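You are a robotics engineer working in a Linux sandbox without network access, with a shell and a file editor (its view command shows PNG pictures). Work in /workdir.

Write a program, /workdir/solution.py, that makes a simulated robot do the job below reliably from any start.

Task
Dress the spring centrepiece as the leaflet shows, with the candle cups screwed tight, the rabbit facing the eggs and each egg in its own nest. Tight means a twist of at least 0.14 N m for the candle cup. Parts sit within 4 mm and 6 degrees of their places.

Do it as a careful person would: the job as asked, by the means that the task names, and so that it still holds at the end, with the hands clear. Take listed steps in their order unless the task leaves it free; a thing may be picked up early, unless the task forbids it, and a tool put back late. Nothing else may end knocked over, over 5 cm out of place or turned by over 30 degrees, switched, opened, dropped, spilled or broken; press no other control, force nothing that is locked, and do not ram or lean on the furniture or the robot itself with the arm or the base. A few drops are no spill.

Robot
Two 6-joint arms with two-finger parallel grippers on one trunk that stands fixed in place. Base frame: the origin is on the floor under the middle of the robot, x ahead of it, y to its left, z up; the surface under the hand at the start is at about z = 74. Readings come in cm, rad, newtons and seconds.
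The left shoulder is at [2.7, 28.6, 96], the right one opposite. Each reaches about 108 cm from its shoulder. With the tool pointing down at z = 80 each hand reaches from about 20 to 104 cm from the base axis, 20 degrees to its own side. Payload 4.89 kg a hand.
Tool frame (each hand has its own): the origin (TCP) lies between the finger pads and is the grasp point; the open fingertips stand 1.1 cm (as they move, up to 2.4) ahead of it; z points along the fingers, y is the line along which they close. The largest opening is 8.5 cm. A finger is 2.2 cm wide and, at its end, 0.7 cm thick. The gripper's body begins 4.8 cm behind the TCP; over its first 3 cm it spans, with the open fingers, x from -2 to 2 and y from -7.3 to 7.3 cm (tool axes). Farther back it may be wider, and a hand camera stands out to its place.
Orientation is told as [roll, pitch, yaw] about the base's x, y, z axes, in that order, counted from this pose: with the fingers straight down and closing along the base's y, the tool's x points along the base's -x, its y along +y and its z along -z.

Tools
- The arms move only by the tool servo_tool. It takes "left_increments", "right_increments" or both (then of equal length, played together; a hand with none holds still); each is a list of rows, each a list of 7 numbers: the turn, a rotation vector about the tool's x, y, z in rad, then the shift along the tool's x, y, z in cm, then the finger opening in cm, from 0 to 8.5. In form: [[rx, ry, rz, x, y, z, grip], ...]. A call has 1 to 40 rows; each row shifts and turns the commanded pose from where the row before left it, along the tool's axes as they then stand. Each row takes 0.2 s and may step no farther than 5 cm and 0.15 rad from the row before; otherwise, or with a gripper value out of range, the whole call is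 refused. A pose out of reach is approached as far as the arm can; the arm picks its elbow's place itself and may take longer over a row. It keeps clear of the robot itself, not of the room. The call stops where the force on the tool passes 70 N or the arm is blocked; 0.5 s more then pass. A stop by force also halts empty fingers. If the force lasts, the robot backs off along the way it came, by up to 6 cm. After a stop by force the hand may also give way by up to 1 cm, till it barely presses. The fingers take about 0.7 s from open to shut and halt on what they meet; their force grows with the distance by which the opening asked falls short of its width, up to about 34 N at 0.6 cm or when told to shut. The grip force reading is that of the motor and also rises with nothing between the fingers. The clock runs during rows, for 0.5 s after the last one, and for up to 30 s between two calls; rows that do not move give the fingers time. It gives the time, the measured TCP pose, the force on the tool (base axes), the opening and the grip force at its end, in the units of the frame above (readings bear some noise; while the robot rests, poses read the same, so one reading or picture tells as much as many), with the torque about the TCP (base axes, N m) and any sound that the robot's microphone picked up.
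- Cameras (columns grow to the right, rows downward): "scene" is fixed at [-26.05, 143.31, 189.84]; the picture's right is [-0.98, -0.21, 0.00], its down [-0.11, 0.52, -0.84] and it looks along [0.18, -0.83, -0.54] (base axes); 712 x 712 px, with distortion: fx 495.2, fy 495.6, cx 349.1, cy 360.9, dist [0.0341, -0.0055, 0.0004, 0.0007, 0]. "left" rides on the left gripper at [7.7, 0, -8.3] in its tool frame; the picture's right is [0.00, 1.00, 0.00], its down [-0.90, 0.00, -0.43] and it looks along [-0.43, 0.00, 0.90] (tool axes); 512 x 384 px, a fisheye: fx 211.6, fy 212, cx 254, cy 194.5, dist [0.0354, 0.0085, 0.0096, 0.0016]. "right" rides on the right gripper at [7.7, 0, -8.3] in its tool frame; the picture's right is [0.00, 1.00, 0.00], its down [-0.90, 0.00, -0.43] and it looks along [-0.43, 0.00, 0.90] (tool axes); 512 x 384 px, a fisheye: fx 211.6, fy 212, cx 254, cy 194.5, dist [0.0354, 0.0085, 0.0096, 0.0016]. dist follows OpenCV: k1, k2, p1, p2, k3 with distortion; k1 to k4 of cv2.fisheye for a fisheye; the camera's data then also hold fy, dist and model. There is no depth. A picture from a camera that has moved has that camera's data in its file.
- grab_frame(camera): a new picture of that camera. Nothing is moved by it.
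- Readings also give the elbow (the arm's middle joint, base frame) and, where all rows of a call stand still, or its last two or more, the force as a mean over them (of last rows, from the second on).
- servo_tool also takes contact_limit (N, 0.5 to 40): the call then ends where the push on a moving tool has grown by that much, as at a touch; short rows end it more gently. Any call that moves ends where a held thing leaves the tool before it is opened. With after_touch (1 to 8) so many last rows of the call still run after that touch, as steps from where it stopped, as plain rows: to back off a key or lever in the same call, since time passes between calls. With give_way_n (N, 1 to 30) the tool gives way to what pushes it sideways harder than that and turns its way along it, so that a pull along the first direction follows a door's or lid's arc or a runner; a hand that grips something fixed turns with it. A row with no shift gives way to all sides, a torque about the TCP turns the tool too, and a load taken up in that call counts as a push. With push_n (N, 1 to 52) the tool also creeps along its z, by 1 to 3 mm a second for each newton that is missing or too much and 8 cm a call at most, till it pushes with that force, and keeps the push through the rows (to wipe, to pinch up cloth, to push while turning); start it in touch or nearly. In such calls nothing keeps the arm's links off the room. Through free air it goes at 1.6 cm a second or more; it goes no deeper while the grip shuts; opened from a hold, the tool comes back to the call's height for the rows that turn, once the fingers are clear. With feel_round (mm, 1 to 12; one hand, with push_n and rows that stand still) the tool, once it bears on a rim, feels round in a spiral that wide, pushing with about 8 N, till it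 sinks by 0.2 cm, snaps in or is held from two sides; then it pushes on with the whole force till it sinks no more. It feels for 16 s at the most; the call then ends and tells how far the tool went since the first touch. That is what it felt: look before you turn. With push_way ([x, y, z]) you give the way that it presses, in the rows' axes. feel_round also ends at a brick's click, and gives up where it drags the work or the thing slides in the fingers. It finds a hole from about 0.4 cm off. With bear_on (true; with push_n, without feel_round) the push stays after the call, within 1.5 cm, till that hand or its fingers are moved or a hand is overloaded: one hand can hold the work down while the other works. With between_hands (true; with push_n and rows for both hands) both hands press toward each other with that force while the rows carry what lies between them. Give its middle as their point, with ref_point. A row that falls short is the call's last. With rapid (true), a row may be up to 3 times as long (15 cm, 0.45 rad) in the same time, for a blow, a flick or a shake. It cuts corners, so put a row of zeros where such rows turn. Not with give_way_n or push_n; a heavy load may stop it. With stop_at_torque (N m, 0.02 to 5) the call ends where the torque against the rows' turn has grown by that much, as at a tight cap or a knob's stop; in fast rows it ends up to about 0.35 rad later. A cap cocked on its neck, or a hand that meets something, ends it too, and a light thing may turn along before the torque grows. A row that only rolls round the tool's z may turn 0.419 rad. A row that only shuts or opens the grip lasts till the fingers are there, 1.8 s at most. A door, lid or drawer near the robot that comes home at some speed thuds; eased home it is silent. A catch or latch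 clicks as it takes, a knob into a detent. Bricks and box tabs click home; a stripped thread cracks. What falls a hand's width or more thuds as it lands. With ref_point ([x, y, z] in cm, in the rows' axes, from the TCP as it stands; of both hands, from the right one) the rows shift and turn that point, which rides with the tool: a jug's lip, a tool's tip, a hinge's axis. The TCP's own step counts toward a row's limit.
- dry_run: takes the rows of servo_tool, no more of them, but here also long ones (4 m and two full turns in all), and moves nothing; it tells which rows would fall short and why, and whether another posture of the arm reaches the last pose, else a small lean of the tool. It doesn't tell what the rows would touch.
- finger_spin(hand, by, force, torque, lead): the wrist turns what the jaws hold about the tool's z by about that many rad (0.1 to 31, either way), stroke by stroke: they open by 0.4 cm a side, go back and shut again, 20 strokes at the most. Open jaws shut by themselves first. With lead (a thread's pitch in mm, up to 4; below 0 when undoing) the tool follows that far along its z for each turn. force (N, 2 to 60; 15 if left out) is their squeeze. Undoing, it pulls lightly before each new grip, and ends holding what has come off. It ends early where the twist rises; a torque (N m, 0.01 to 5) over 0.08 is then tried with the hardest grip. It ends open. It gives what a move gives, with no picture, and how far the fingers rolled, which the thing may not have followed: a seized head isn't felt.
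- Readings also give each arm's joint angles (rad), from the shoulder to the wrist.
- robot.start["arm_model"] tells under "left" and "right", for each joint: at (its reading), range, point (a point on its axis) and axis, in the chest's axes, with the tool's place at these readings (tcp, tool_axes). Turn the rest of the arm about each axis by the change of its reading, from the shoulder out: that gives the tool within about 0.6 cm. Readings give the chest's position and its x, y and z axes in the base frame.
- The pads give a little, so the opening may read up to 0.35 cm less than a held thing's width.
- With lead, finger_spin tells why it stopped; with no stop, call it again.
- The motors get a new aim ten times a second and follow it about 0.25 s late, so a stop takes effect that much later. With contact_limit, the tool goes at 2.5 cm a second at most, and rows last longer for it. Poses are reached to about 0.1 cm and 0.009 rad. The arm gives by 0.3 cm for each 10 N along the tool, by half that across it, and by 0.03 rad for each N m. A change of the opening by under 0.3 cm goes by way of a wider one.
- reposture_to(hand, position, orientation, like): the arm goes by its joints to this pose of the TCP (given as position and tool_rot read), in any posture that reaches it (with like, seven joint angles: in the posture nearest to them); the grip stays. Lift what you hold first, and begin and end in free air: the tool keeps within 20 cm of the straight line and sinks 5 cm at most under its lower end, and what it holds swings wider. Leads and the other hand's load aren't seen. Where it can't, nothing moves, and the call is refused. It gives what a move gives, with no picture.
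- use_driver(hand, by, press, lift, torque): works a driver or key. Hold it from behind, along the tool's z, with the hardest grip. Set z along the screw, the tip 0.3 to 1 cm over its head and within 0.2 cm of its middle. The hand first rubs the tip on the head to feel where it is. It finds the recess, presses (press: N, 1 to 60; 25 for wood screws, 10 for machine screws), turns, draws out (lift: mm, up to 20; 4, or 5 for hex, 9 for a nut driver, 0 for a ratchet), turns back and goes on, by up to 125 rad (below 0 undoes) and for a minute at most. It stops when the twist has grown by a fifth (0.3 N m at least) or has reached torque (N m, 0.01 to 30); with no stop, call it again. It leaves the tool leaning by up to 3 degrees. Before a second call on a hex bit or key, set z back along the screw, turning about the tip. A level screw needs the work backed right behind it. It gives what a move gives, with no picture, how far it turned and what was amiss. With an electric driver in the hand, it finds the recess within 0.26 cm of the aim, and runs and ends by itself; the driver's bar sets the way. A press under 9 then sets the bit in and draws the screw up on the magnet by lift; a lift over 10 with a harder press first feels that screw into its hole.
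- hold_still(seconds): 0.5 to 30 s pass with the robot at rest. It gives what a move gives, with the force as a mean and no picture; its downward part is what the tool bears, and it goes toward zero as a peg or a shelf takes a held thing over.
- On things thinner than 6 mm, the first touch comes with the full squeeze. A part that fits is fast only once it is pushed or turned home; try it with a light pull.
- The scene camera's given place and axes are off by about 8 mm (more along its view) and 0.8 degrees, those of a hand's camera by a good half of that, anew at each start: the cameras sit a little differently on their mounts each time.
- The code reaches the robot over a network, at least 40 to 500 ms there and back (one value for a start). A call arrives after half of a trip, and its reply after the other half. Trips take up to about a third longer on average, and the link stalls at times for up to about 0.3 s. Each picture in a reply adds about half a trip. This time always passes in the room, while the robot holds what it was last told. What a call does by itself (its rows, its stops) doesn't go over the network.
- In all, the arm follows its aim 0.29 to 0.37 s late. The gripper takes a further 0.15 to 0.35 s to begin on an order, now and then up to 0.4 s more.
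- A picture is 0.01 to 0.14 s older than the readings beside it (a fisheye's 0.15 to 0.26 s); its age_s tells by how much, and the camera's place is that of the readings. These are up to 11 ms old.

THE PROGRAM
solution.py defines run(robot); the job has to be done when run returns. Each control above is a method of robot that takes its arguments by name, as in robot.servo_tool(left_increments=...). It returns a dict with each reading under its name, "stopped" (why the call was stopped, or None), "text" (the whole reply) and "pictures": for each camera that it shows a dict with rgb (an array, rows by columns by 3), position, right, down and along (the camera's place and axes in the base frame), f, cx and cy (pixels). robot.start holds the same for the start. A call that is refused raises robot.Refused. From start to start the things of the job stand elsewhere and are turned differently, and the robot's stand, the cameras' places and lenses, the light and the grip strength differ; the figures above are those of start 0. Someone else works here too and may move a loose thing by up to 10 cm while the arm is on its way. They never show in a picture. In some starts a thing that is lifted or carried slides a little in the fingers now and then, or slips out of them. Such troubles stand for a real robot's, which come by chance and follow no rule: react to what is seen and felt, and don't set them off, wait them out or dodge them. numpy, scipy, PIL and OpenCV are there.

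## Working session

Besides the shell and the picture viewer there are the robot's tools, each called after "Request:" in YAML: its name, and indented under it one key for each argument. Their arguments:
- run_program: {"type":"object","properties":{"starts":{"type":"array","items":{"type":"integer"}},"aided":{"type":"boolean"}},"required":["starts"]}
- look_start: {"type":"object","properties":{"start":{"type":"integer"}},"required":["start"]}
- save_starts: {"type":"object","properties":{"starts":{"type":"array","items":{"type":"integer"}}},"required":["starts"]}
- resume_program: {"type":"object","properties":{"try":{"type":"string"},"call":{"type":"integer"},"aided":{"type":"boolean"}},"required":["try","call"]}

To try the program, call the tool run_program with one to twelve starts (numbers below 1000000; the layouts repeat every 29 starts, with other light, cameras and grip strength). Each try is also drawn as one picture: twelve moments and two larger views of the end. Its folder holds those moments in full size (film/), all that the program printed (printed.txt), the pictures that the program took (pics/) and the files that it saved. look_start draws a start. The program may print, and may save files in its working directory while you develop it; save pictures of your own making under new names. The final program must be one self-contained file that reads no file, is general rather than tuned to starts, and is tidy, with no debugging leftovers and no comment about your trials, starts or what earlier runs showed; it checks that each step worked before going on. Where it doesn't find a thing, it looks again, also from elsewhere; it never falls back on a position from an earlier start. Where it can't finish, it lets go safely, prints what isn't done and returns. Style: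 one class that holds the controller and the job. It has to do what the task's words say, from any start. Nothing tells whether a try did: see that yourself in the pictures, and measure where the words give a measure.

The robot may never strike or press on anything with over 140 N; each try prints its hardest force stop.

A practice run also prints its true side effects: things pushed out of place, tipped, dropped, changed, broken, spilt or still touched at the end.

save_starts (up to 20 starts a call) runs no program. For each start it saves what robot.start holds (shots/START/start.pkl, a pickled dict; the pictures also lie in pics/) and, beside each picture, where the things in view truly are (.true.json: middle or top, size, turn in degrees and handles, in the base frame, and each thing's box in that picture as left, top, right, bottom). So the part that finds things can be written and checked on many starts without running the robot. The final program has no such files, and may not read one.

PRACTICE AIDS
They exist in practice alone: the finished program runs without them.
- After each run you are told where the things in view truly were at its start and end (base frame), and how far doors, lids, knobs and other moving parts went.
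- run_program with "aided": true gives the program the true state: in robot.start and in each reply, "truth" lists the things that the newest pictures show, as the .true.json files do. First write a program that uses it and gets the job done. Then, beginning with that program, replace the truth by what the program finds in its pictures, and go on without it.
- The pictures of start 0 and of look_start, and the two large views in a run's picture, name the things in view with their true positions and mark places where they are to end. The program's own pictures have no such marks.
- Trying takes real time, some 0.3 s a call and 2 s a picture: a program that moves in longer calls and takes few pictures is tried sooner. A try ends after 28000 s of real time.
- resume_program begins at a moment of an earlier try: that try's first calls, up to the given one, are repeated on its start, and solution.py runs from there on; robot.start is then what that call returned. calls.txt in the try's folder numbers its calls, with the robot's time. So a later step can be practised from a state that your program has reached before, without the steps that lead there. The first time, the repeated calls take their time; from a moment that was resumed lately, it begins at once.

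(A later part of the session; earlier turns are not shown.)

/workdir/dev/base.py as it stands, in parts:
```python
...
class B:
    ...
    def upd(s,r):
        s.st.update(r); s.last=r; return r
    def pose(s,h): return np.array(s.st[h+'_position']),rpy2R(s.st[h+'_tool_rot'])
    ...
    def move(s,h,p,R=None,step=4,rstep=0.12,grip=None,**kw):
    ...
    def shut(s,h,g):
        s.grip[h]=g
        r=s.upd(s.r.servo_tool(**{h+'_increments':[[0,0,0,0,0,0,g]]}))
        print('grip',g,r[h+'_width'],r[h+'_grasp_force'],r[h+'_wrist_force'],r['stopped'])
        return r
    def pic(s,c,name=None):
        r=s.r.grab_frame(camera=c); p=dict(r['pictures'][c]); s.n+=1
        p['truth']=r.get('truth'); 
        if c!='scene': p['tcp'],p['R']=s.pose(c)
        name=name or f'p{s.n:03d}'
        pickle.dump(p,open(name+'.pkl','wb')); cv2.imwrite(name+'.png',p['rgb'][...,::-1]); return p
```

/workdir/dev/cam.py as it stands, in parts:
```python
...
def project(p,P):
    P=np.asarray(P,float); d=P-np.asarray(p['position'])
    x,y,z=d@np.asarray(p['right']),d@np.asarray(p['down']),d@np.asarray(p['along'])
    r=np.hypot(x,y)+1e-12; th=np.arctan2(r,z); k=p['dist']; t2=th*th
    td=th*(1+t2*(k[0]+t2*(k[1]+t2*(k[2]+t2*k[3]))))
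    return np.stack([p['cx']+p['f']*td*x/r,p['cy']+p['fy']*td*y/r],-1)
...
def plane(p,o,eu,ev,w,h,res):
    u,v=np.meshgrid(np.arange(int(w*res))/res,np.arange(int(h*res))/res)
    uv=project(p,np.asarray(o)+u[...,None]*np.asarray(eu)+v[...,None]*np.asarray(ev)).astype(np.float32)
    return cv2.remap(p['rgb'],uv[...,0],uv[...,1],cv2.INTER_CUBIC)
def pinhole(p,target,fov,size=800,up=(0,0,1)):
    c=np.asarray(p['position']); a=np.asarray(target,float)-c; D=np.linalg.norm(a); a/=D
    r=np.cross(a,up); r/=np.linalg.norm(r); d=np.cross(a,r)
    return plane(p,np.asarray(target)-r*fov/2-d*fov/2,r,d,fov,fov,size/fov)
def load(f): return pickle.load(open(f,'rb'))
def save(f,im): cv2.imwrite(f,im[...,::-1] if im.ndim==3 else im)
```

View /workdir/dev/a.png

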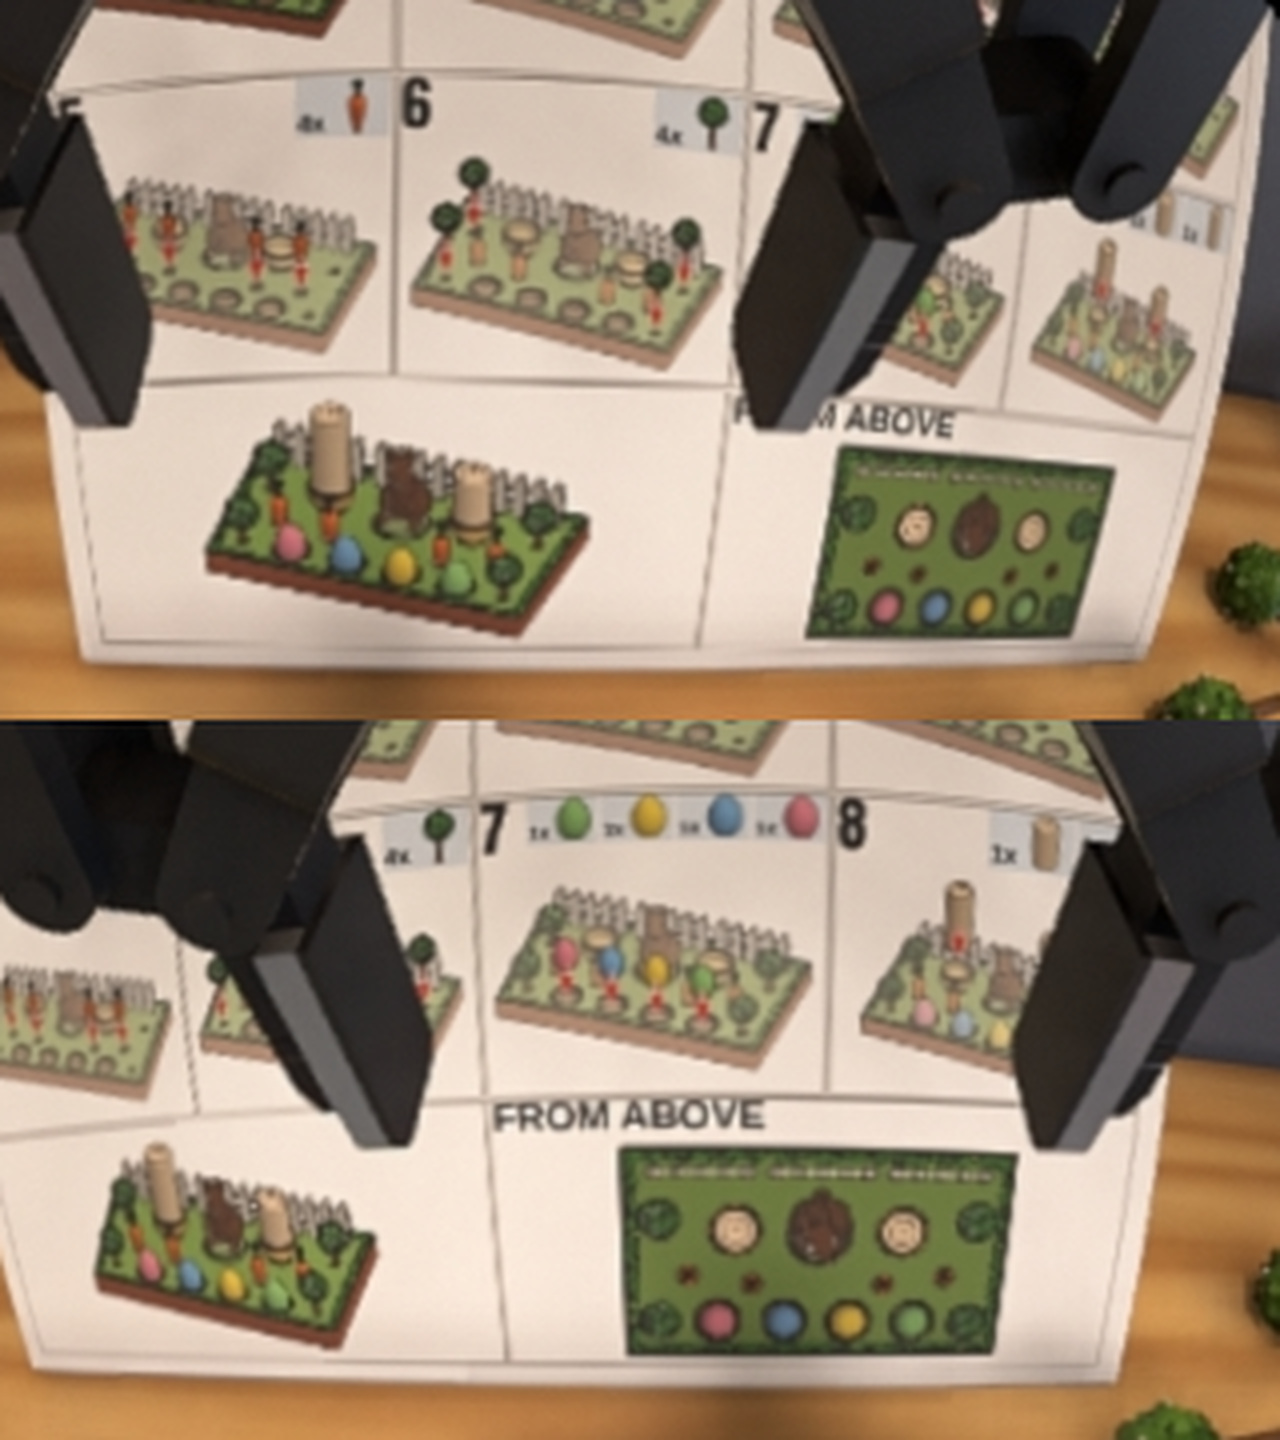

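View /workdir/dev/b.png

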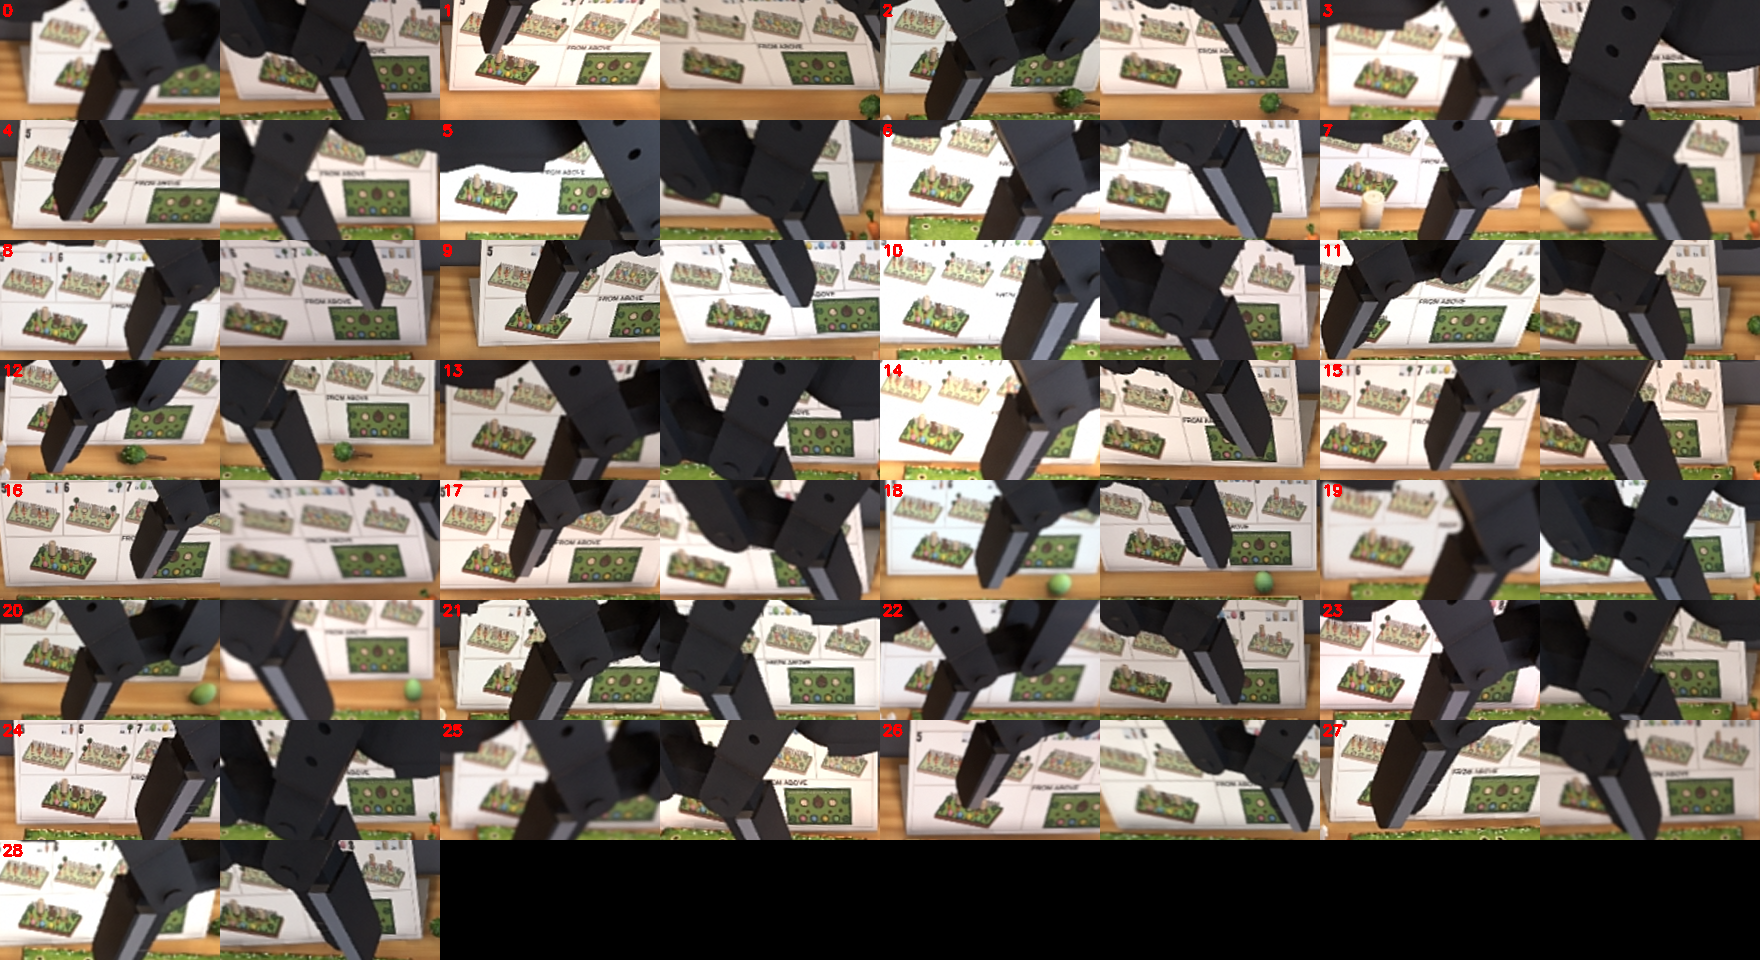

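```bash
cd /workdir/dev; cat > ortho.py <<'E'
from cam import *
def ortho(p,x0,x1,y0,y1,z,res,grid=5):
    im=plane(p,[x1,y1,z],[0,-1,0],[-1,0,0],y1-y0,x1-x0,res).copy()
    if grid:
        for x in np.arange(np.ceil(x0/grid)*grid,x1,grid):
            v=int(round((x1-x)*res)); cv2.line(im,(0,v),(8,v),(0,255,255),1); cv2.putText(im,f'{x:g}',(10,v+4),0,.4,(0,255,255),1)
        for y in np.arange(np.ceil(y0/grid)*grid,y1,grid):
            u=int(round((y1-y)*res)); cv2.line(im,(u,0),(u,8),(0,255,255),1); cv2.putText(im,f'{y:g}',(u-8,20),0,.4,(0,255,255),1)
    return im
E
python3 - <<'E'
from ortho import *
p=load('../runs/004_start1/bed.pkl'); print(p['truth'] and [t['name'] for t in p['truth']])
save('a.png',ortho(p,30,110,-60,70,74,10))
p=load('../runs/004_start1/bed1.pkl'); print([t for t in p['truth'] if t['name'] not in ('wooden carrot','boxwood ball','wooden egg','picket fence')])
E
```

```text
['moss bed', 'picket fence', 'picket fence', 'picket fence', 'wooden carrot', 'boxwood ball', 'wooden carrot', 'boxwood ball', 'wooden carrot', 'boxwood ball', 'wooden carrot', 'boxwood ball', 'wooden egg', 'wooden egg', 'wooden egg', 'wooden egg']
[{'name': 'moss bed', 'centre': [60.7, 3.9, 76.0], 'size': [36.6, 20.6, 4.1], 'yaw': -92.0, 'tilt': 0, 'foot_top_z': [74.0, 78.1]}]
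```

View /workdir/dev/a.png

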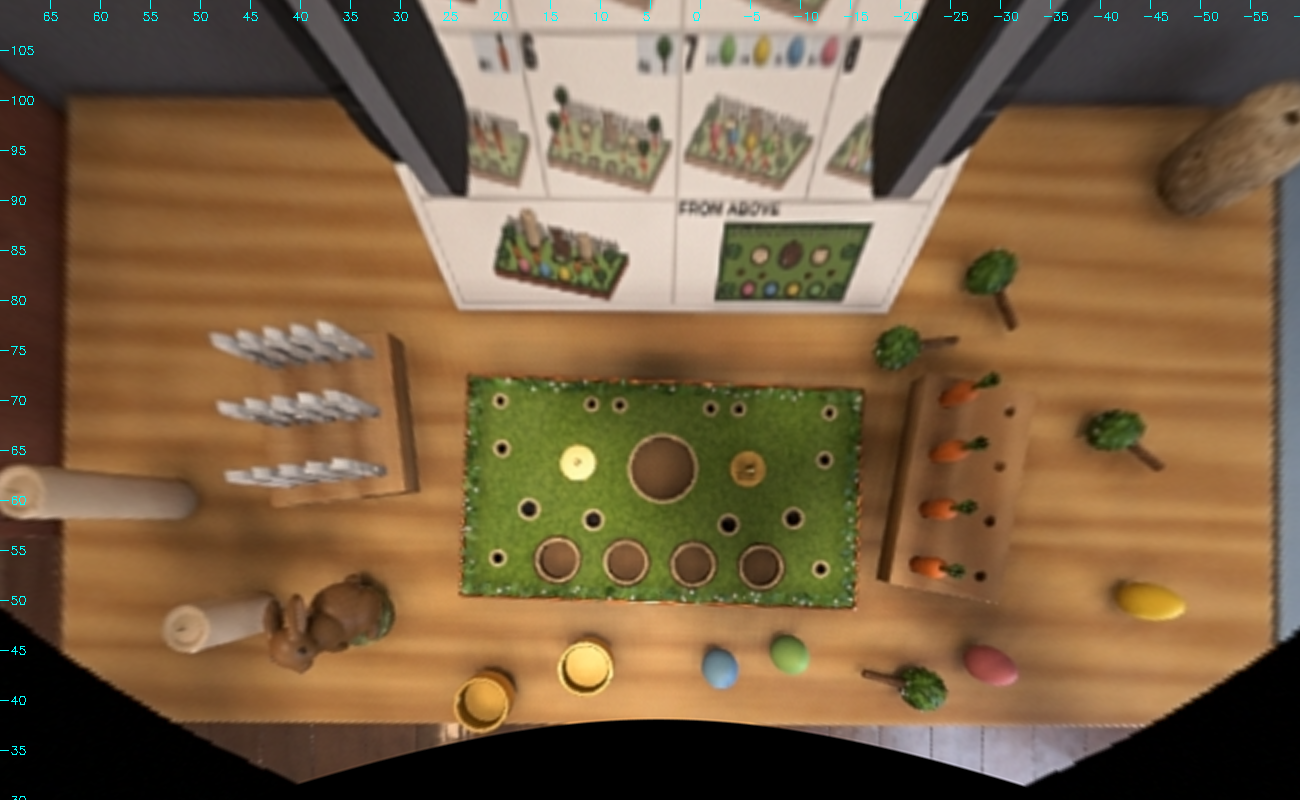

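View /workdir/runs/004_start1/film.png

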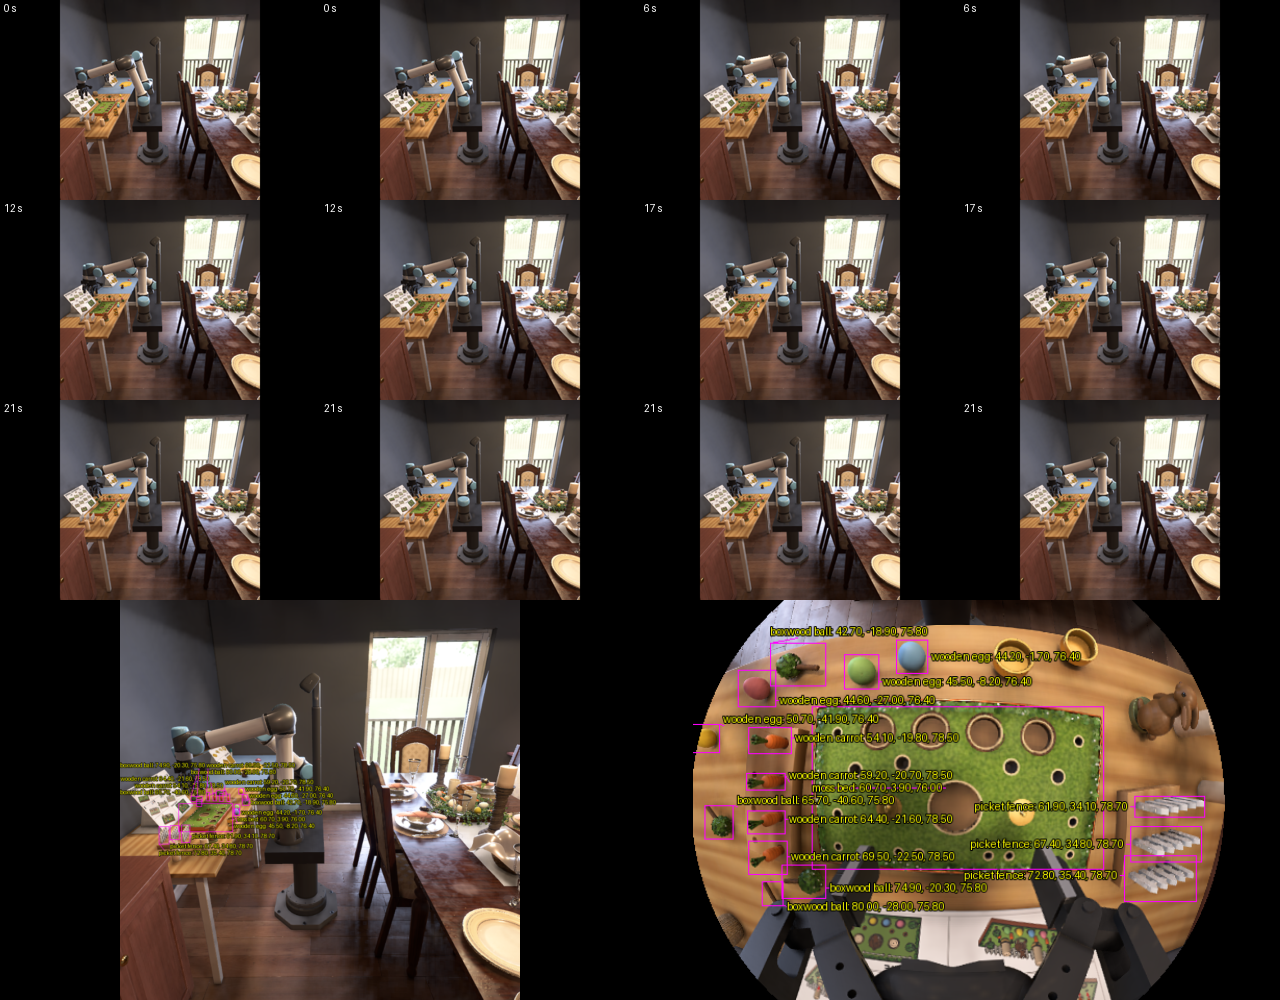

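```bash
cd /workdir; cat dev/base.py > solution.py; cat >> solution.py <<'E'
def run(robot):
    b=B(robot)
    def tr(p): print([t for t in p['truth'] if t['name'] not in ('wooden carrot','boxwood ball','wooden egg','picket fence','moss bed')])
    # rabbit orbit
    c=np.array([49.5,33.5])
    b.move('left',[55,35,100],[0,0,0])
    for i,yaw in enumerate([-2.4,-1.8,-1.2,-0.6,0,0.6,1.2,1.8,2.4]):
        d=np.array([np.cos(yaw),np.sin(yaw)])
        b.move('left',[*(c-d*8),89],[0,0,yaw]); tr(b.pic('left',f'rab{i}'))
    for i,yaw in enumerate([1.57,0,-1.57]):
        d=np.array([np.cos(yaw),np.sin(yaw)])
        b.move('left',[*(c+d*7),92],[0,0,yaw]); tr(b.pic('left',f'rabtop{i}'))
    b.move('left',[50,60,90],[0,0,-0.5]);tr(b.pic('left','cand0'))
    b.move('left',[45,60,90],[0,-0.3,0.5]);tr(b.pic('left','cand1'))
    b.move('left',[45,30,92],[0,0,0])
    b.move('left',[36,14,86],[0,0,0]);tr(b.pic('left','cup0'))
    b.move('left',[38,14,79],[0,-0.6,0]);tr(b.pic('left','cup1'))
    b.move('left',[47,12,86],[0,0.3,0]);tr(b.pic('left','cup2'))
    x,y=60.7,3.9
    for i,(dx,dy,z,p,yaw) in enumerate([(3,0,92,0.3,0),(-3,0,88,0,0),(0,8,90,0,-1.2),(0,-8,90,0,1.2),(0,0,100,0,0),(0,8,86,0,0),(0,-8,86,0,0),(-6,0,81,-0.3,0)]):
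        b.move('left',[x+dx,y+dy,z],[0,p,yaw]); b.pic('left',f'bedL{i}')
    b.move('left',[50,35,100],[0,0,0])
    for i,(dx,dy,z,p,yaw) in enumerate([(3,0,92,0.3,0),(-3,0,88,0,0),(0,8,90,0,-1.2),(0,-8,90,0,1.2),(0,0,100,0,0)]):
        b.move('right',[x+dx,y+dy,z],[0,p,yaw]); b.pic('right',f'bedR{i}')
E
```

```text
(no output)
```

Request:
run_program:
  starts: [1]
  aided: true

```text
start 1: the program ran to its end; ended at 87 s after 63 calls; force stops 0; side effects: none; picture: runs/005_start1/film.png
truly, at the start (base frame, cm): moss bed middle [60.7, 3.9, 76.0], turned -92.0 degrees; picket fence middle [61.9, 34.1, 78.7], turned -83.0 degrees; picket fence middle [67.4, 34.8, 78.7], turned -83.0 degrees; picket fence middle [72.8, 35.4, 78.7], turned -83.0 degrees; wooden carrot middle [54.1, -19.8, 78.5], turned -100.0 degrees; boxwood ball middle [65.7, -40.6, 75.8], turned 141.0 degrees; wooden carrot middle [59.2, -20.7, 78.5], turned -100.0 degrees; boxwood ball middle [42.7, -18.9, 75.8], turned -15.0 degrees; wooden carrot middle [64.4, -21.6, 78.5], turned -100.0 degrees; boxwood ball middle [80.0, -28.0, 75.8], turned 113.0 degrees; wooden carrot middle [69.5, -22.5, 78.5], turned -100.0 degrees; boxwood ball middle [74.9, -20.3, 75.8], turned -172.0 degrees; wooden egg middle [44.6, -27.0, 76.4], turned 99.0 degrees; wooden egg middle [44.2, -1.7, 76.4], turned 167.0 degrees; wooden egg middle [50.7, -41.9, 76.4], turned -119.0 degrees; wooden egg middle [45.5, -8.2, 76.4], turned -89.0 degrees
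truly, at the end (base frame, cm): moss bed middle [60.7, 3.9, 76.0], turned -92.0 degrees; picket fence middle [61.9, 34.1, 78.7], turned -83.0 degrees; picket fence middle [67.4, 34.8, 78.7], turned -83.0 degrees; picket fence middle [72.8, 35.4, 78.7], turned -83.0 degrees; wooden carrot middle [54.1, -19.8, 78.5], turned -100.0 degrees; boxwood ball middle [65.7, -40.6, 75.8], turned 141.0 degrees; wooden carrot middle [59.2, -20.7, 78.5], turned -100.0 degrees; boxwood ball middle [42.7, -18.9, 75.8], turned -15.0 degrees; wooden carrot middle [64.4, -21.6, 78.5], turned -100.0 degrees; boxwood ball middle [80.0, -28.0, 75.8], turned 113.0 degrees; wooden carrot middle [69.5, -22.5, 78.5], turned -100.0 degrees; boxwood ball middle [74.9, -20.3, 75.8], turned -172.0 degrees; wooden egg middle [44.6, -27.0, 76.4], turned 99.0 degrees; wooden egg middle [44.2, -1.7, 76.4], turned 167.0 degrees; wooden egg middle [50.7, -41.9, 76.4], turned -119.0 degrees; wooden egg middle [45.5, -8.2, 76.4], turned -89.0 degrees
8, -0.6] M [0.04, 0.0, 0.01] w 8.51 None t 39.6 []
[]
move left [45 30 92] err [-0.03  0.04 -0.16] [ 0.009  0.009 -0.   ] F [1.5, 1.1, -0.6] M [0.01, 0.03, 0.01] w 8.51 None t 42.1 []
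move left [36 14 86] err [ 0.01 -0.07  0.18] [-0.007 -0.003  0.001] F [0.1, 0.0, -0.3] M [0.0, 0.02, -0.02] w 8.51 None t 44.0 []
[]
move left [38 14 79] err [ 0.09 -0.02  0.01] [0.006 0.001 0.001] F [-0.7, 0.1, -0.6] M [0.0, 0.0, 0.0] w 8.51 None t 46.0 []
[]
move left [47 12 86] err [-0.13  0.08 -0.01] [-0.007 -0.003 -0.002] F [-0.3, -0.5, -0.1] M [-0.01, 0.01, 0.01] w 8.51 None t 48.5 []
[]
move left [63.7  3.9 92. ] err [ 0.04 -0.13 -0.09] [ 0.003  0.004 -0.003] F [0.0, -0.8, -1.0] M [0.01, 0.06, 0.03] w 8.51 None t 50.4 []
move left [57.7  3.9 88. ] err [-0.02  0.01 -0.01] [-0.004 -0.007  0.002] F [-1.1, -0.1, 0.5] M [-0.01, 0.0, -0.01] w 8.51 None t 51.9 []
move left [60.7 11.9 90. ] err [ 0.03  0.02 -0.04] [-0.001  0.002 -0.001] F [-1.0, -0.1, 0.3] M [-0.02, 0.0, 0.0] w 8.51 None t 55.0 []
move left [60.7 -4.1 90. ] err [ 0.04  0.02 -0.06] [0.002 0.    0.001] F [0.8, 0.1, 0.8] M [0.0, -0.01, 0.02] w 8.51 None t 60.1 []
move left [ 60.7   3.9 100. ] err [ 0.   -0.08 -0.04] [ 0.002 -0.002 -0.002] F [-0.8, 0.3, -0.2] M [0.04, 0.04, 0.02] w 8.51 None t 63.2 []
move left [60.7 11.9 86. ] err [-0.06  0.05  0.02] [0.    0.002 0.   ] F [0.5, 0.0, -0.8] M [-0.02, -0.02, 0.02] w 8.51 None t 65.2 []
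move left [60.7 -4.1 86. ] err [-0.09 -0.09 -0.06] [ 0.005  0.003 -0.   ] F [-0.5, 0.1, 1.0] M [-0.02, -0.03, 0.04] w 8.51 None t 67.1 []
move left [54.7  3.9 81. ] err [0.07 0.11 0.07] [-0.011  0.    -0.003] F [-1.0, 0.4, -0.2] M [-0.02, -0.01, 0.0] w 8.51 None t 68.6 []
move left [ 50  35 100] err [-0.17 -0.18  0.14] [ 0.002 -0.003  0.002] F [1.0, -0.1, 0.4] M [-0.02, 0.0, -0.01] w 8.51 None t 71.5 []
move right [63.7  3.9 92. ] err [-0.1   0.06 -0.03] [-0.007 -0.003  0.   ] F [-0.2, 1.2, 0.3] M [0.01, 0.01, -0.01] w 8.55 None t 74.4 []
move right [57.7  3.9 88. ] err [ 0.15 -0.07  0.11] [ 0.009  0.007 -0.002] F [0.0, 0.8, 0.1] M [-0.01, -0.03, -0.01] w 8.55 None t 75.9 []
move right [60.7 11.9 90. ] err [ 0.    0.08 -0.12] [-0.005 -0.002 -0.002] F [0.5, 1.1, -0.4] M [-0.01, 0.02, 0.01] w 8.55 None t 78.8 []
move right [60.7 -4.1 90. ] err [-0.02  0.02 -0.02] [ 0.004 -0.004  0.003] F [0.2, 0.0, 0.1] M [0.03, 0.0, -0.04] w 8.55 None t 84.0 []
move right [ 60.7   3.9 100. ] err [ 0.1  -0.01  0.06] [-0.006 -0.002 -0.   ] F [-0.1, 0.1, -0.6] M [-0.04, 0.02, -0.01] w 8.55 None t 87.1 []
```

```bash
cd /workdir/dev; grep -v '^move' ../runs/005_start1/printed.txt | cut -c1-600| sort | uniq -c; python3 - <<'E'
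from ortho import *
d='../runs/005_start1/'
t=[pinhole(load(d+f'rab{i}.pkl'),[49.5,33.5,78.5],13,330) for i in range(9)]+[pinhole(load(d+f'rabtop{i}.pkl'),[49.5,33.5,78.5],13,330,up=(1,0,0)) for i in range(3)]
t+=[pinhole(load(d+f'cup{i}.pkl'),[43.5,11.3,75],8,330) for i in range(3)]+[pinhole(load(d+f'bedL7.pkl'),[63,12,77],8,330)]
save('a.png',np.vstack([np.hstack(t[i:i+4]) for i in range(0,16,4)]))
E
```

```text
     17 []
```

View /workdir/dev/a.png

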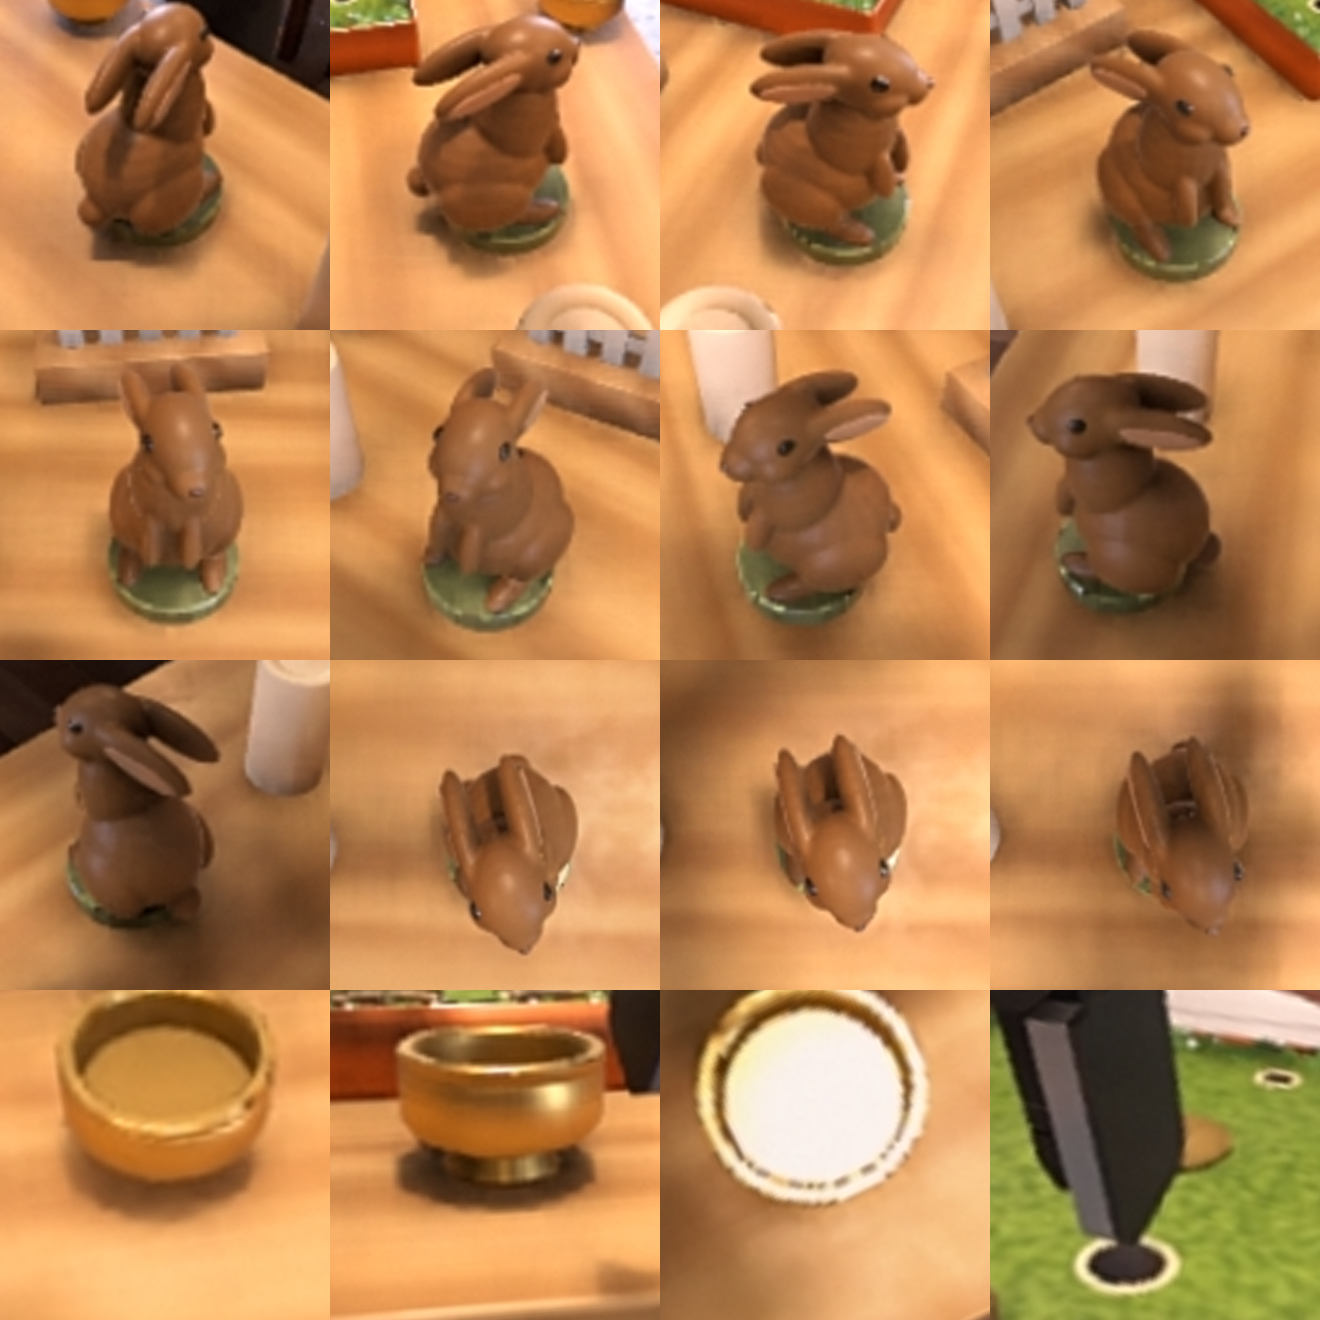

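```bash
cd /workdir/dev; python3 - <<'E'
from ortho import *
d='../runs/005_start1/'
psi=np.radians(-2); ea=np.array([np.cos(psi),np.sin(psi),0]); eb=np.array([-np.sin(psi),np.cos(psi),0]); c=np.array([60.7,3.9,76.4])
t=[]
for n in ['bedL0','bedR0']:
    im=plane(load(d+n+'.pkl'),c+ea*12+eb*20,-eb,-ea,40,24,30).copy()
    for k in range(-20,21,2):
        cv2.putText(im,str(k),((20-k)*30-5,20),0,.4,(0,255,255),1); cv2.line(im,((20-k)*30,0),((20-k)*30,8),(0,255,255))
        cv2.putText(im,str(k),(10,(12-k)*30+4),0,.4,(0,255,255),1); cv2.line(im,(0,(12-k)*30),(8,(12-k)*30),(0,255,255))
    t.append(im)
save('a.png',np.vstack(t))
E
```

```text
(no output)
```

View /workdir/dev/a.png

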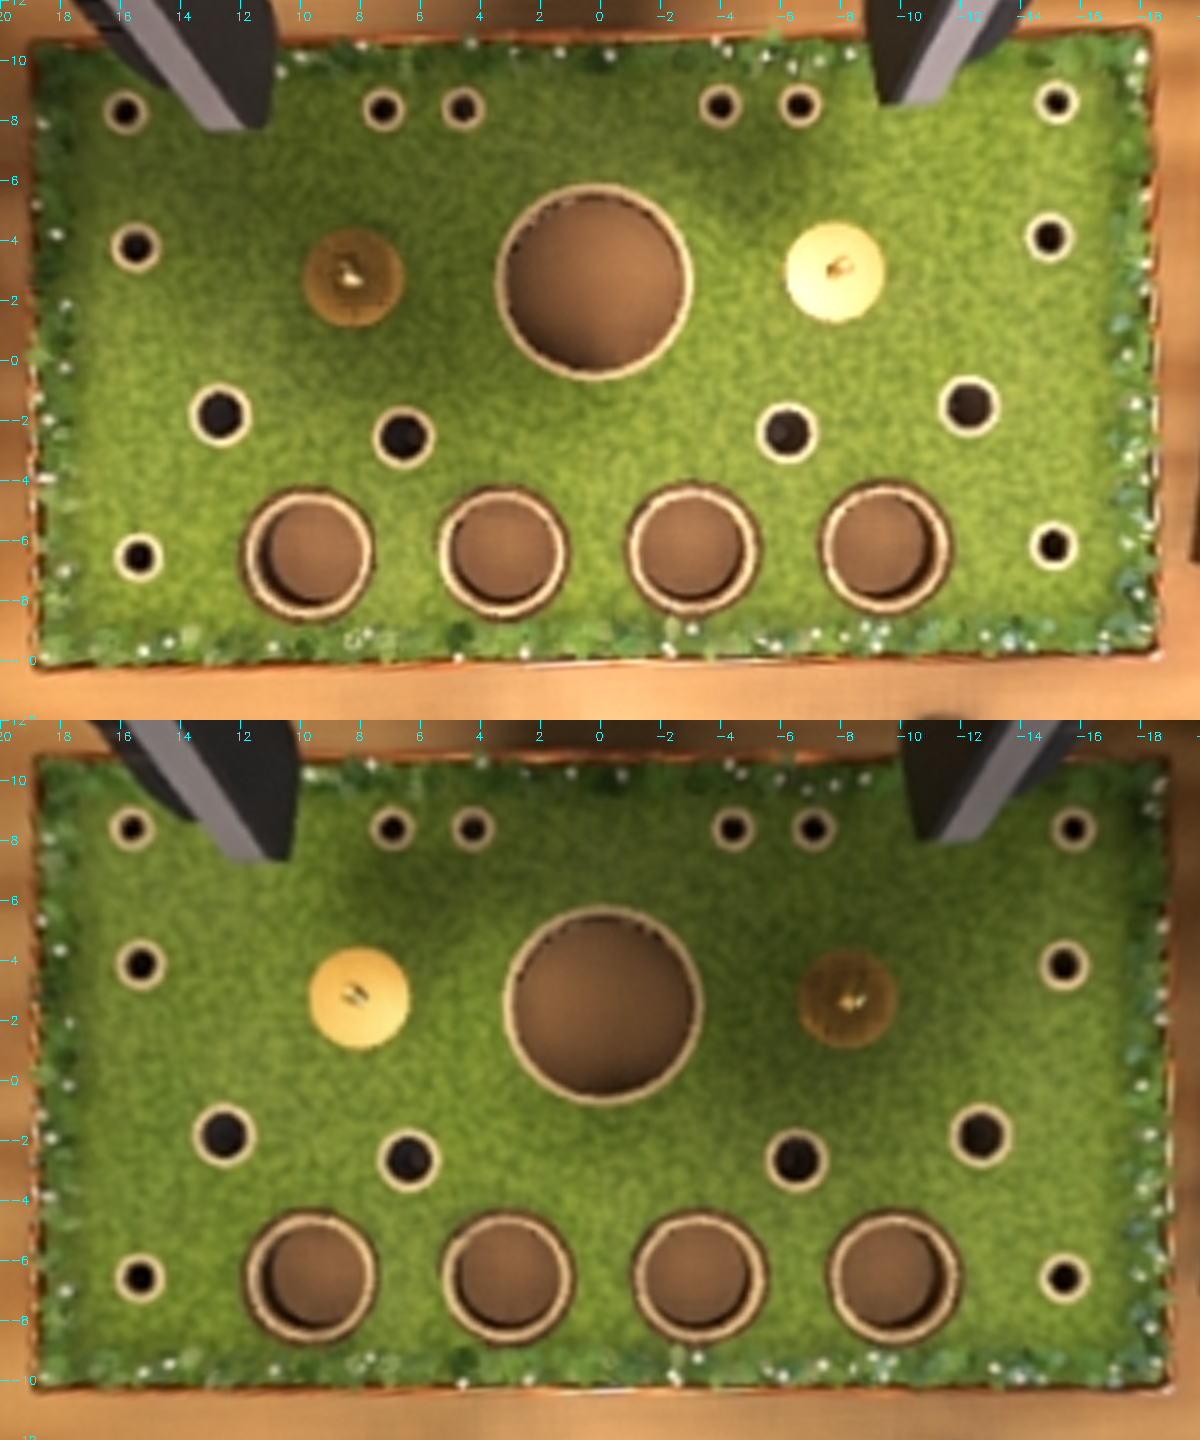

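```bash
cd /workdir/dev; cat > ba.py <<'E'
from ortho import *
from scipy.spatial.transform import Rotation as Rot
from scipy.optimize import least_squares
H=[]
for s in (1,-1):
    H+=[(8.3,s*15.5,.52),(8.3,s*7,.52),(8.3,s*4.3,.52),(3.8,s*15.2,.62),(-6.5,s*15.2,.62),(-1.8,s*12.5,.85),(-2.6,s*6.4,.85),(-6.5,s*9.6,1.95),(-6.5,s*3.2,1.95)]
H.append((2.5,0,3.1)); H=np.array(H)
def corr(p,dl):
    q=dict(p); A=np.array([p['right'],p['down'],p['along']]).T
    q['position']=np.array(p['position'])+A@dl[:3]; A=A@Rot.from_rotvec(dl[3:6]).as_matrix()
    q['right'],q['down'],q['along']=A.T
    if len(dl)>6: q['f']=p['f']*(1+dl[6]);q['fy']=p['fy']*(1+dl[6]);q['cx']=p['cx']+dl[7];q['cy']=p['cy']+dl[8]
    return q
def W(bed,ab):
    c,s=np.cos(bed[3]),np.sin(bed[3]); ab=np.atleast_2d(ab)
    return np.stack([bed[0]+c*ab[:,0]-s*ab[:,1],bed[1]+s*ab[:,0]+c*ab[:,1],np.full(len(ab),bed[2])],1)
def ring(p,P,r,rng=.8,res=20):
    half=r+.35; n=int(half*res); m=n+int(rng*res)
    im=plane(p,P+np.array([-m,-m,0])/res,[1,0,0],[0,1,0],(2*m+1.01)/res,(2*m+1.01)/res,res).astype(np.float32)
    g=im[...,0]+im[...,2]
    y,x=np.mgrid[-n:n+1,-n:n+1]/res; d=np.hypot(x,y)
    T=np.exp(-(d-r)**2/(2*.12**2)).astype(np.float32)
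    s=cv2.matchTemplate(g,T,cv2.TM_CCOEFF_NORMED); i,j=np.unravel_index(s.argmax(),s.shape)
    if min(i,j)==0 or max(i,j)==s.shape[0]-1: return None,0
    di=.5*(s[i-1,j]-s[i+1,j])/(s[i-1,j]-2*s[i,j]+s[i+1,j]); dj=.5*(s[i,j-1]-s[i,j+1])/(s[i,j-1]-2*s[i,j]+s[i,j+1])
    k=m-n
    return P+np.array([j+dj-k,i+di-k,0])/res,s[i,j]
if __name__=='__main__':
    d='../runs/005_start1/'
    pics=[(0,load(d+f'bedL{i}.pkl')) for i in range(8)]+[(1,load(d+f'bedR{i}.pkl')) for i in range(5)]
    for c,p in pics: print(c,np.round(p['R'].T@(p['position']-p['tcp']),2),np.round(p['R'].T@p['along'],4),p['age_s'])
    for NP in (6,9):
      bed=np.array([60.7,3.9,76.5,np.radians(-2)]); dl=np.zeros((2,NP)); h=H[:,:2].copy()
      for it in range(3):
        obs=[]
        for k,(c,p) in enumerate(pics):
            q=corr(p,dl[c])
            for j,P in enumerate(W(bed,h)):
                Q,s=ring(q,P,H[j,2],.8 if it==0 else .3)
                if s>.6: obs.append((k,j,project(q,Q)))
        def un(x):
            hh=x[4+2*NP:].reshape(-1,2); return x[:4],x[4:4+2*NP].reshape(2,NP),hh
        def f(x):
            b,dl,hh=un(x); Pw=W(b,hh); qs=[project(corr(p,dl[c]),Pw) for c,p in pics]
            return np.concatenate([np.concatenate([qs[k][j]-uv for k,j,uv in obs]),[100*(b[0]-bed[0])*0+100*(hh[0,0]-8.3),100*hh[:,1].mean(),100*(hh[:9,0]-hh[9:18,0]).mean()]])
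        r=least_squares(f,np.r_[bed,dl.ravel(),h.ravel()],loss='soft_l1',f_scale=.3)
        bed,dl,h=un(r.x); e=f(r.x)[:-3].reshape(-1,2)
        print(len(obs),np.sqrt((e**2).mean()),np.median(np.abs(e)),bed)
      print(np.round(dl,4)); print(np.round(np.c_[h[:9],h[9:18]],3),h[18])
      ks=np.array([o[0] for o in obs])
      for k in range(len(pics)): print(k,(ks==k).sum(),np.round(e[ks==k].mean(0),2),np.round(e[ks==k].std(0),2))
      if NP==6: pickle.dump((bed,dl),open('cal1.pkl','wb'))
E
python3 ba.py
```

```text
0 [ 7.67 -0.11 -8.2 ] [-0.4301  0.0012  0.9027] 0.249
0 [ 7.72 -0.16 -8.24] [-0.4292  0.0016  0.9032] 0.234
0 [ 7.58 -0.07 -8.26] [-0.4281 -0.      0.9037] 0.228
0 [ 7.79 -0.02 -8.25] [-0.4297  0.002   0.903 ] 0.222
0 [ 7.73 -0.1  -8.26] [-0.4289  0.001   0.9034] 0.229
0 [ 7.71 -0.08 -8.19] [-0.4289  0.0021  0.9033] 0.247
0 [ 7.71 -0.12 -8.26] [-4.294e-01 -5.000e-04  9.031e-01] 0.246
0 [ 7.75 -0.13 -8.26] [-0.429   0.0014  0.9033] 0.231
1 [ 7.51  0.07 -8.38] [-0.4288  0.0026  0.9033] 0.189
1 [ 7.57  0.09 -8.35] [-4.297e-01 -1.000e-04  9.029e-01] 0.207
1 [ 7.71  0.14 -8.39] [-0.4289 -0.0012  0.9034] 0.191
1 [ 7.54 -0.15 -8.38] [-0.4277  0.0012  0.9039] 0.206
1 [ 7.53  0.03 -8.35] [-0.428   0.0012  0.9038] 0.179
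202 0.5404782745826899 0.20335150706299032 [ 6.03307020e+01  3.92056253e+00  7.66240547e+01 -2.78215410e-02]
227 0.524885523492206 0.22805634559270516 [ 6.02905753e+01  3.89093325e+00  7.66538761e+01 -2.79427930e-02]
225 0.5254659313818711 0.22414522838158746 [ 6.02921435e+01  3.89223841e+00  7.66461369e+01 -2.80219003e-02]
[[-0.1411 -0.5572  0.1484 -0.0054 -0.004   0.0037]
 [ 0.0064 -0.3938  0.3907 -0.0048  0.0051 -0.0069]]
[[  8.3    15.301   8.296 -15.301]
 [  8.31    6.837   8.31   -6.859]
 [  8.306   4.226   8.307  -4.245]
 [  3.883  15.01    3.873 -15.001]
 [ -6.293  15.009  -6.283 -14.998]
 [ -1.662  12.287  -1.658 -12.283]
 [ -2.472   6.298  -2.466  -6.295]
 [ -6.296   9.468  -6.302  -9.451]
 [ -6.294   3.135  -6.295  -3.133]] [ 2.56360776 -0.0038607 ]
0 19 [0.37 0.03] [0.21 0.16]
1 18 [ 0.34 -0.31] [0.1  0.08]
2 15 [-0.06 -1.09] [0.09 0.38]
3 16 [-0.84  0.07] [0.34 0.17]
4 19 [-0.07  0.46] [0.11 0.1 ]
5 19 [-0.19  0.17] [0.12 0.09]
6 17 [0.25 0.18] [0.22 0.2 ]
7 14 [-0.13 -0.27] [0.13 0.26]
8 19 [-0.56 -0.14] [0.09 0.09]
9 18 [-0.12 -0.01] [0.17 0.12]
10 16 [-0.01  0.52] [0.2  0.21]
11 16 [ 1.78 -0.17] [0.45 0.28]
12 19 [ 0.18 -0.01] [0.19 0.16]
202 0.519551342667506 0.18115099999870665 [ 6.03325663e+01  3.90961269e+00  7.66328451e+01 -2.72370988e-02]
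223 0.5091477973942037 0.1851859140331129 [ 6.02958505e+01  3.88694770e+00  7.66495551e+01 -2.77779964e-02]
225 0.5116230984122472 0.185746425702618 [ 6.02925843e+01  3.88076689e+00  7.66512769e+01 -2.76782105e-02]
[[-1.4760e-01 -6.2090e-01  2.1200e-01  2.1000e-03 -8.0000e-03  3.5000e-03
  -2.9000e-03 -8.2490e-01 -2.0158e+00]
 [-4.9900e-02 -4.4420e-01  6.6990e-01  4.2000e-03 -1.7900e-02 -7.2000e-03
  -1.0300e-02 -5.1566e+00 -2.1809e+00]]
[[  8.3    15.314   8.344 -15.336]
 [  8.295   6.842   8.313  -6.856]
 [  8.29    4.235   8.302  -4.238]
 [  3.882  15.015   3.889 -15.028]
 [ -6.276  15.019  -6.303 -15.003]
 [ -1.66   12.288  -1.669 -12.294]
 [ -2.483   6.296  -2.487  -6.292]
 [ -6.293   9.473  -6.325  -9.446]
 [ -6.308   3.139  -6.317  -3.128]] [ 2.54542238e+00 -1.79792109e-03]
0 19 [0.36 0.02] [0.2  0.16]
1 18 [ 0.32 -0.28] [0.08 0.08]
2 15 [-0.07 -0.99] [0.11 0.27]
3 16 [-0.81  0.03] [0.37 0.21]
4 19 [-0.08  0.42] [0.06 0.09]
5 19 [-0.14  0.18] [0.11 0.18]
6 17 [0.21 0.18] [0.15 0.2 ]
7 14 [-0.16 -0.18] [0.16 0.2 ]
8 19 [-0.53 -0.12] [0.07 0.1 ]
9 18 [-0.04 -0.02] [0.15 0.13]
10 16 [-0.06  0.54] [0.12 0.38]
11 16 [ 1.75 -0.23] [0.62 0.25]
12 19 [0.09 0.05] [0.06 0.09]
```

```bash
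cd /workdir; python3 - <<'E'
s=open('dev/base.py').read()
s=s.replace("""    def pic(s,c,name=None):
""","""    def pic(s,c,name=None):
        s.upd(s.r.hold_still(seconds=0.6))
""")
open('dev/base.py','w').write(s)
E
cat dev/base.py > solution.py; cat >> solution.py <<'E'
def run(robot):
    b=B(robot)
    x,y=60.7,3.9
    b.move('left',[55,25,100],[0,0,0])
    V=[(3,0,92,0.3,0),(-3,0,88,0,0),(0,8,90,0,-1.2),(0,-8,90,0,1.2),(0,0,100,0,0),(0,8,86,0,0),(0,-8,86,0,0),(-8,8,81,-0.3,0)]
    for i,(dx,dy,z,p,yaw) in enumerate(V):
        b.move('left',[x+dx,y+dy,z],[0,p,yaw]); b.pic('left',f'bedL{i}')
    b.move('left',[50,35,100],[0,0,0])
    for i,(dx,dy,z,p,yaw) in enumerate(V[:5]):
        b.move('right',[x+dx,y+dy,z],[0,p,yaw]); b.pic('right',f'bedR{i}')
    print(robot.dry_run(right_increments=[[0,0,0,-60,0,0,8.5]]))
    print(robot.dry_run(right_increments=[[0,0,0,-5,0,0,8.5]]))
    b.move('right',[55,-20,100],[0,0,0])
    # fence
    yaw=np.radians(-83)
    b.move('left',[67.4,34.8,95],[0,0,yaw]); b.pic('left','fen0')
    b.move('left',[67.4,34.8,87],[0,0,yaw],grip=3); b.pic('left','fen1')
    b.move('left',[67.4,34.8,82],[0,0,yaw],step=1.5); b.shut('left',0); b.pic('left','fen2')
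    b.move('left',[67.4,34.8,86],[0,0,yaw],step=1); b.pic('left','fen3')
    b.move('left',[67.4,34.8,100],[0,0,yaw]); b.move('left',[60,12,100],[0,0,0]); b.pic('left','fen4')
    b.move('right',[60,-8,97],[0,-1.1,1.57]); b.pic('right','fen5')
    b.move('left',[60,12,100],[0,0,-0.7]); b.pic('right','fen6')
    b.move('right',[55,-20,100],[0,0,0])
    psi=np.radians(-1.6)
    P=np.array([60.29,3.89])+np.array([np.cos(psi),np.sin(psi)])*8.3
    b.move('left',[*P,87],[0,0,psi-np.pi/2]); b.pic('left','fen7')
    r=b.move('left',[*P,80],[0,0,psi-np.pi/2],step=0.5,contact_limit=6); print(r['text']); b.pic('left','fen8')
    r=b.upd(robot.servo_tool(left_increments=[[0,0,0,0,0,0,0]]*3,push_n=15,feel_round=4)); print(r['text'])
    print([t for t in r['truth'] if t['name']=='picket fence'])
    p=b.pic('left','fen9')
    print([t for t in p['truth'] if t['name']=='picket fence'])
    q,R=b.pose('left')
    b.move('left',q+[0,0,0.5],R,step=.2)
    b.move('left',q+[0,0,1.0],R,step=.2)
E
```

```text
(no output)
```

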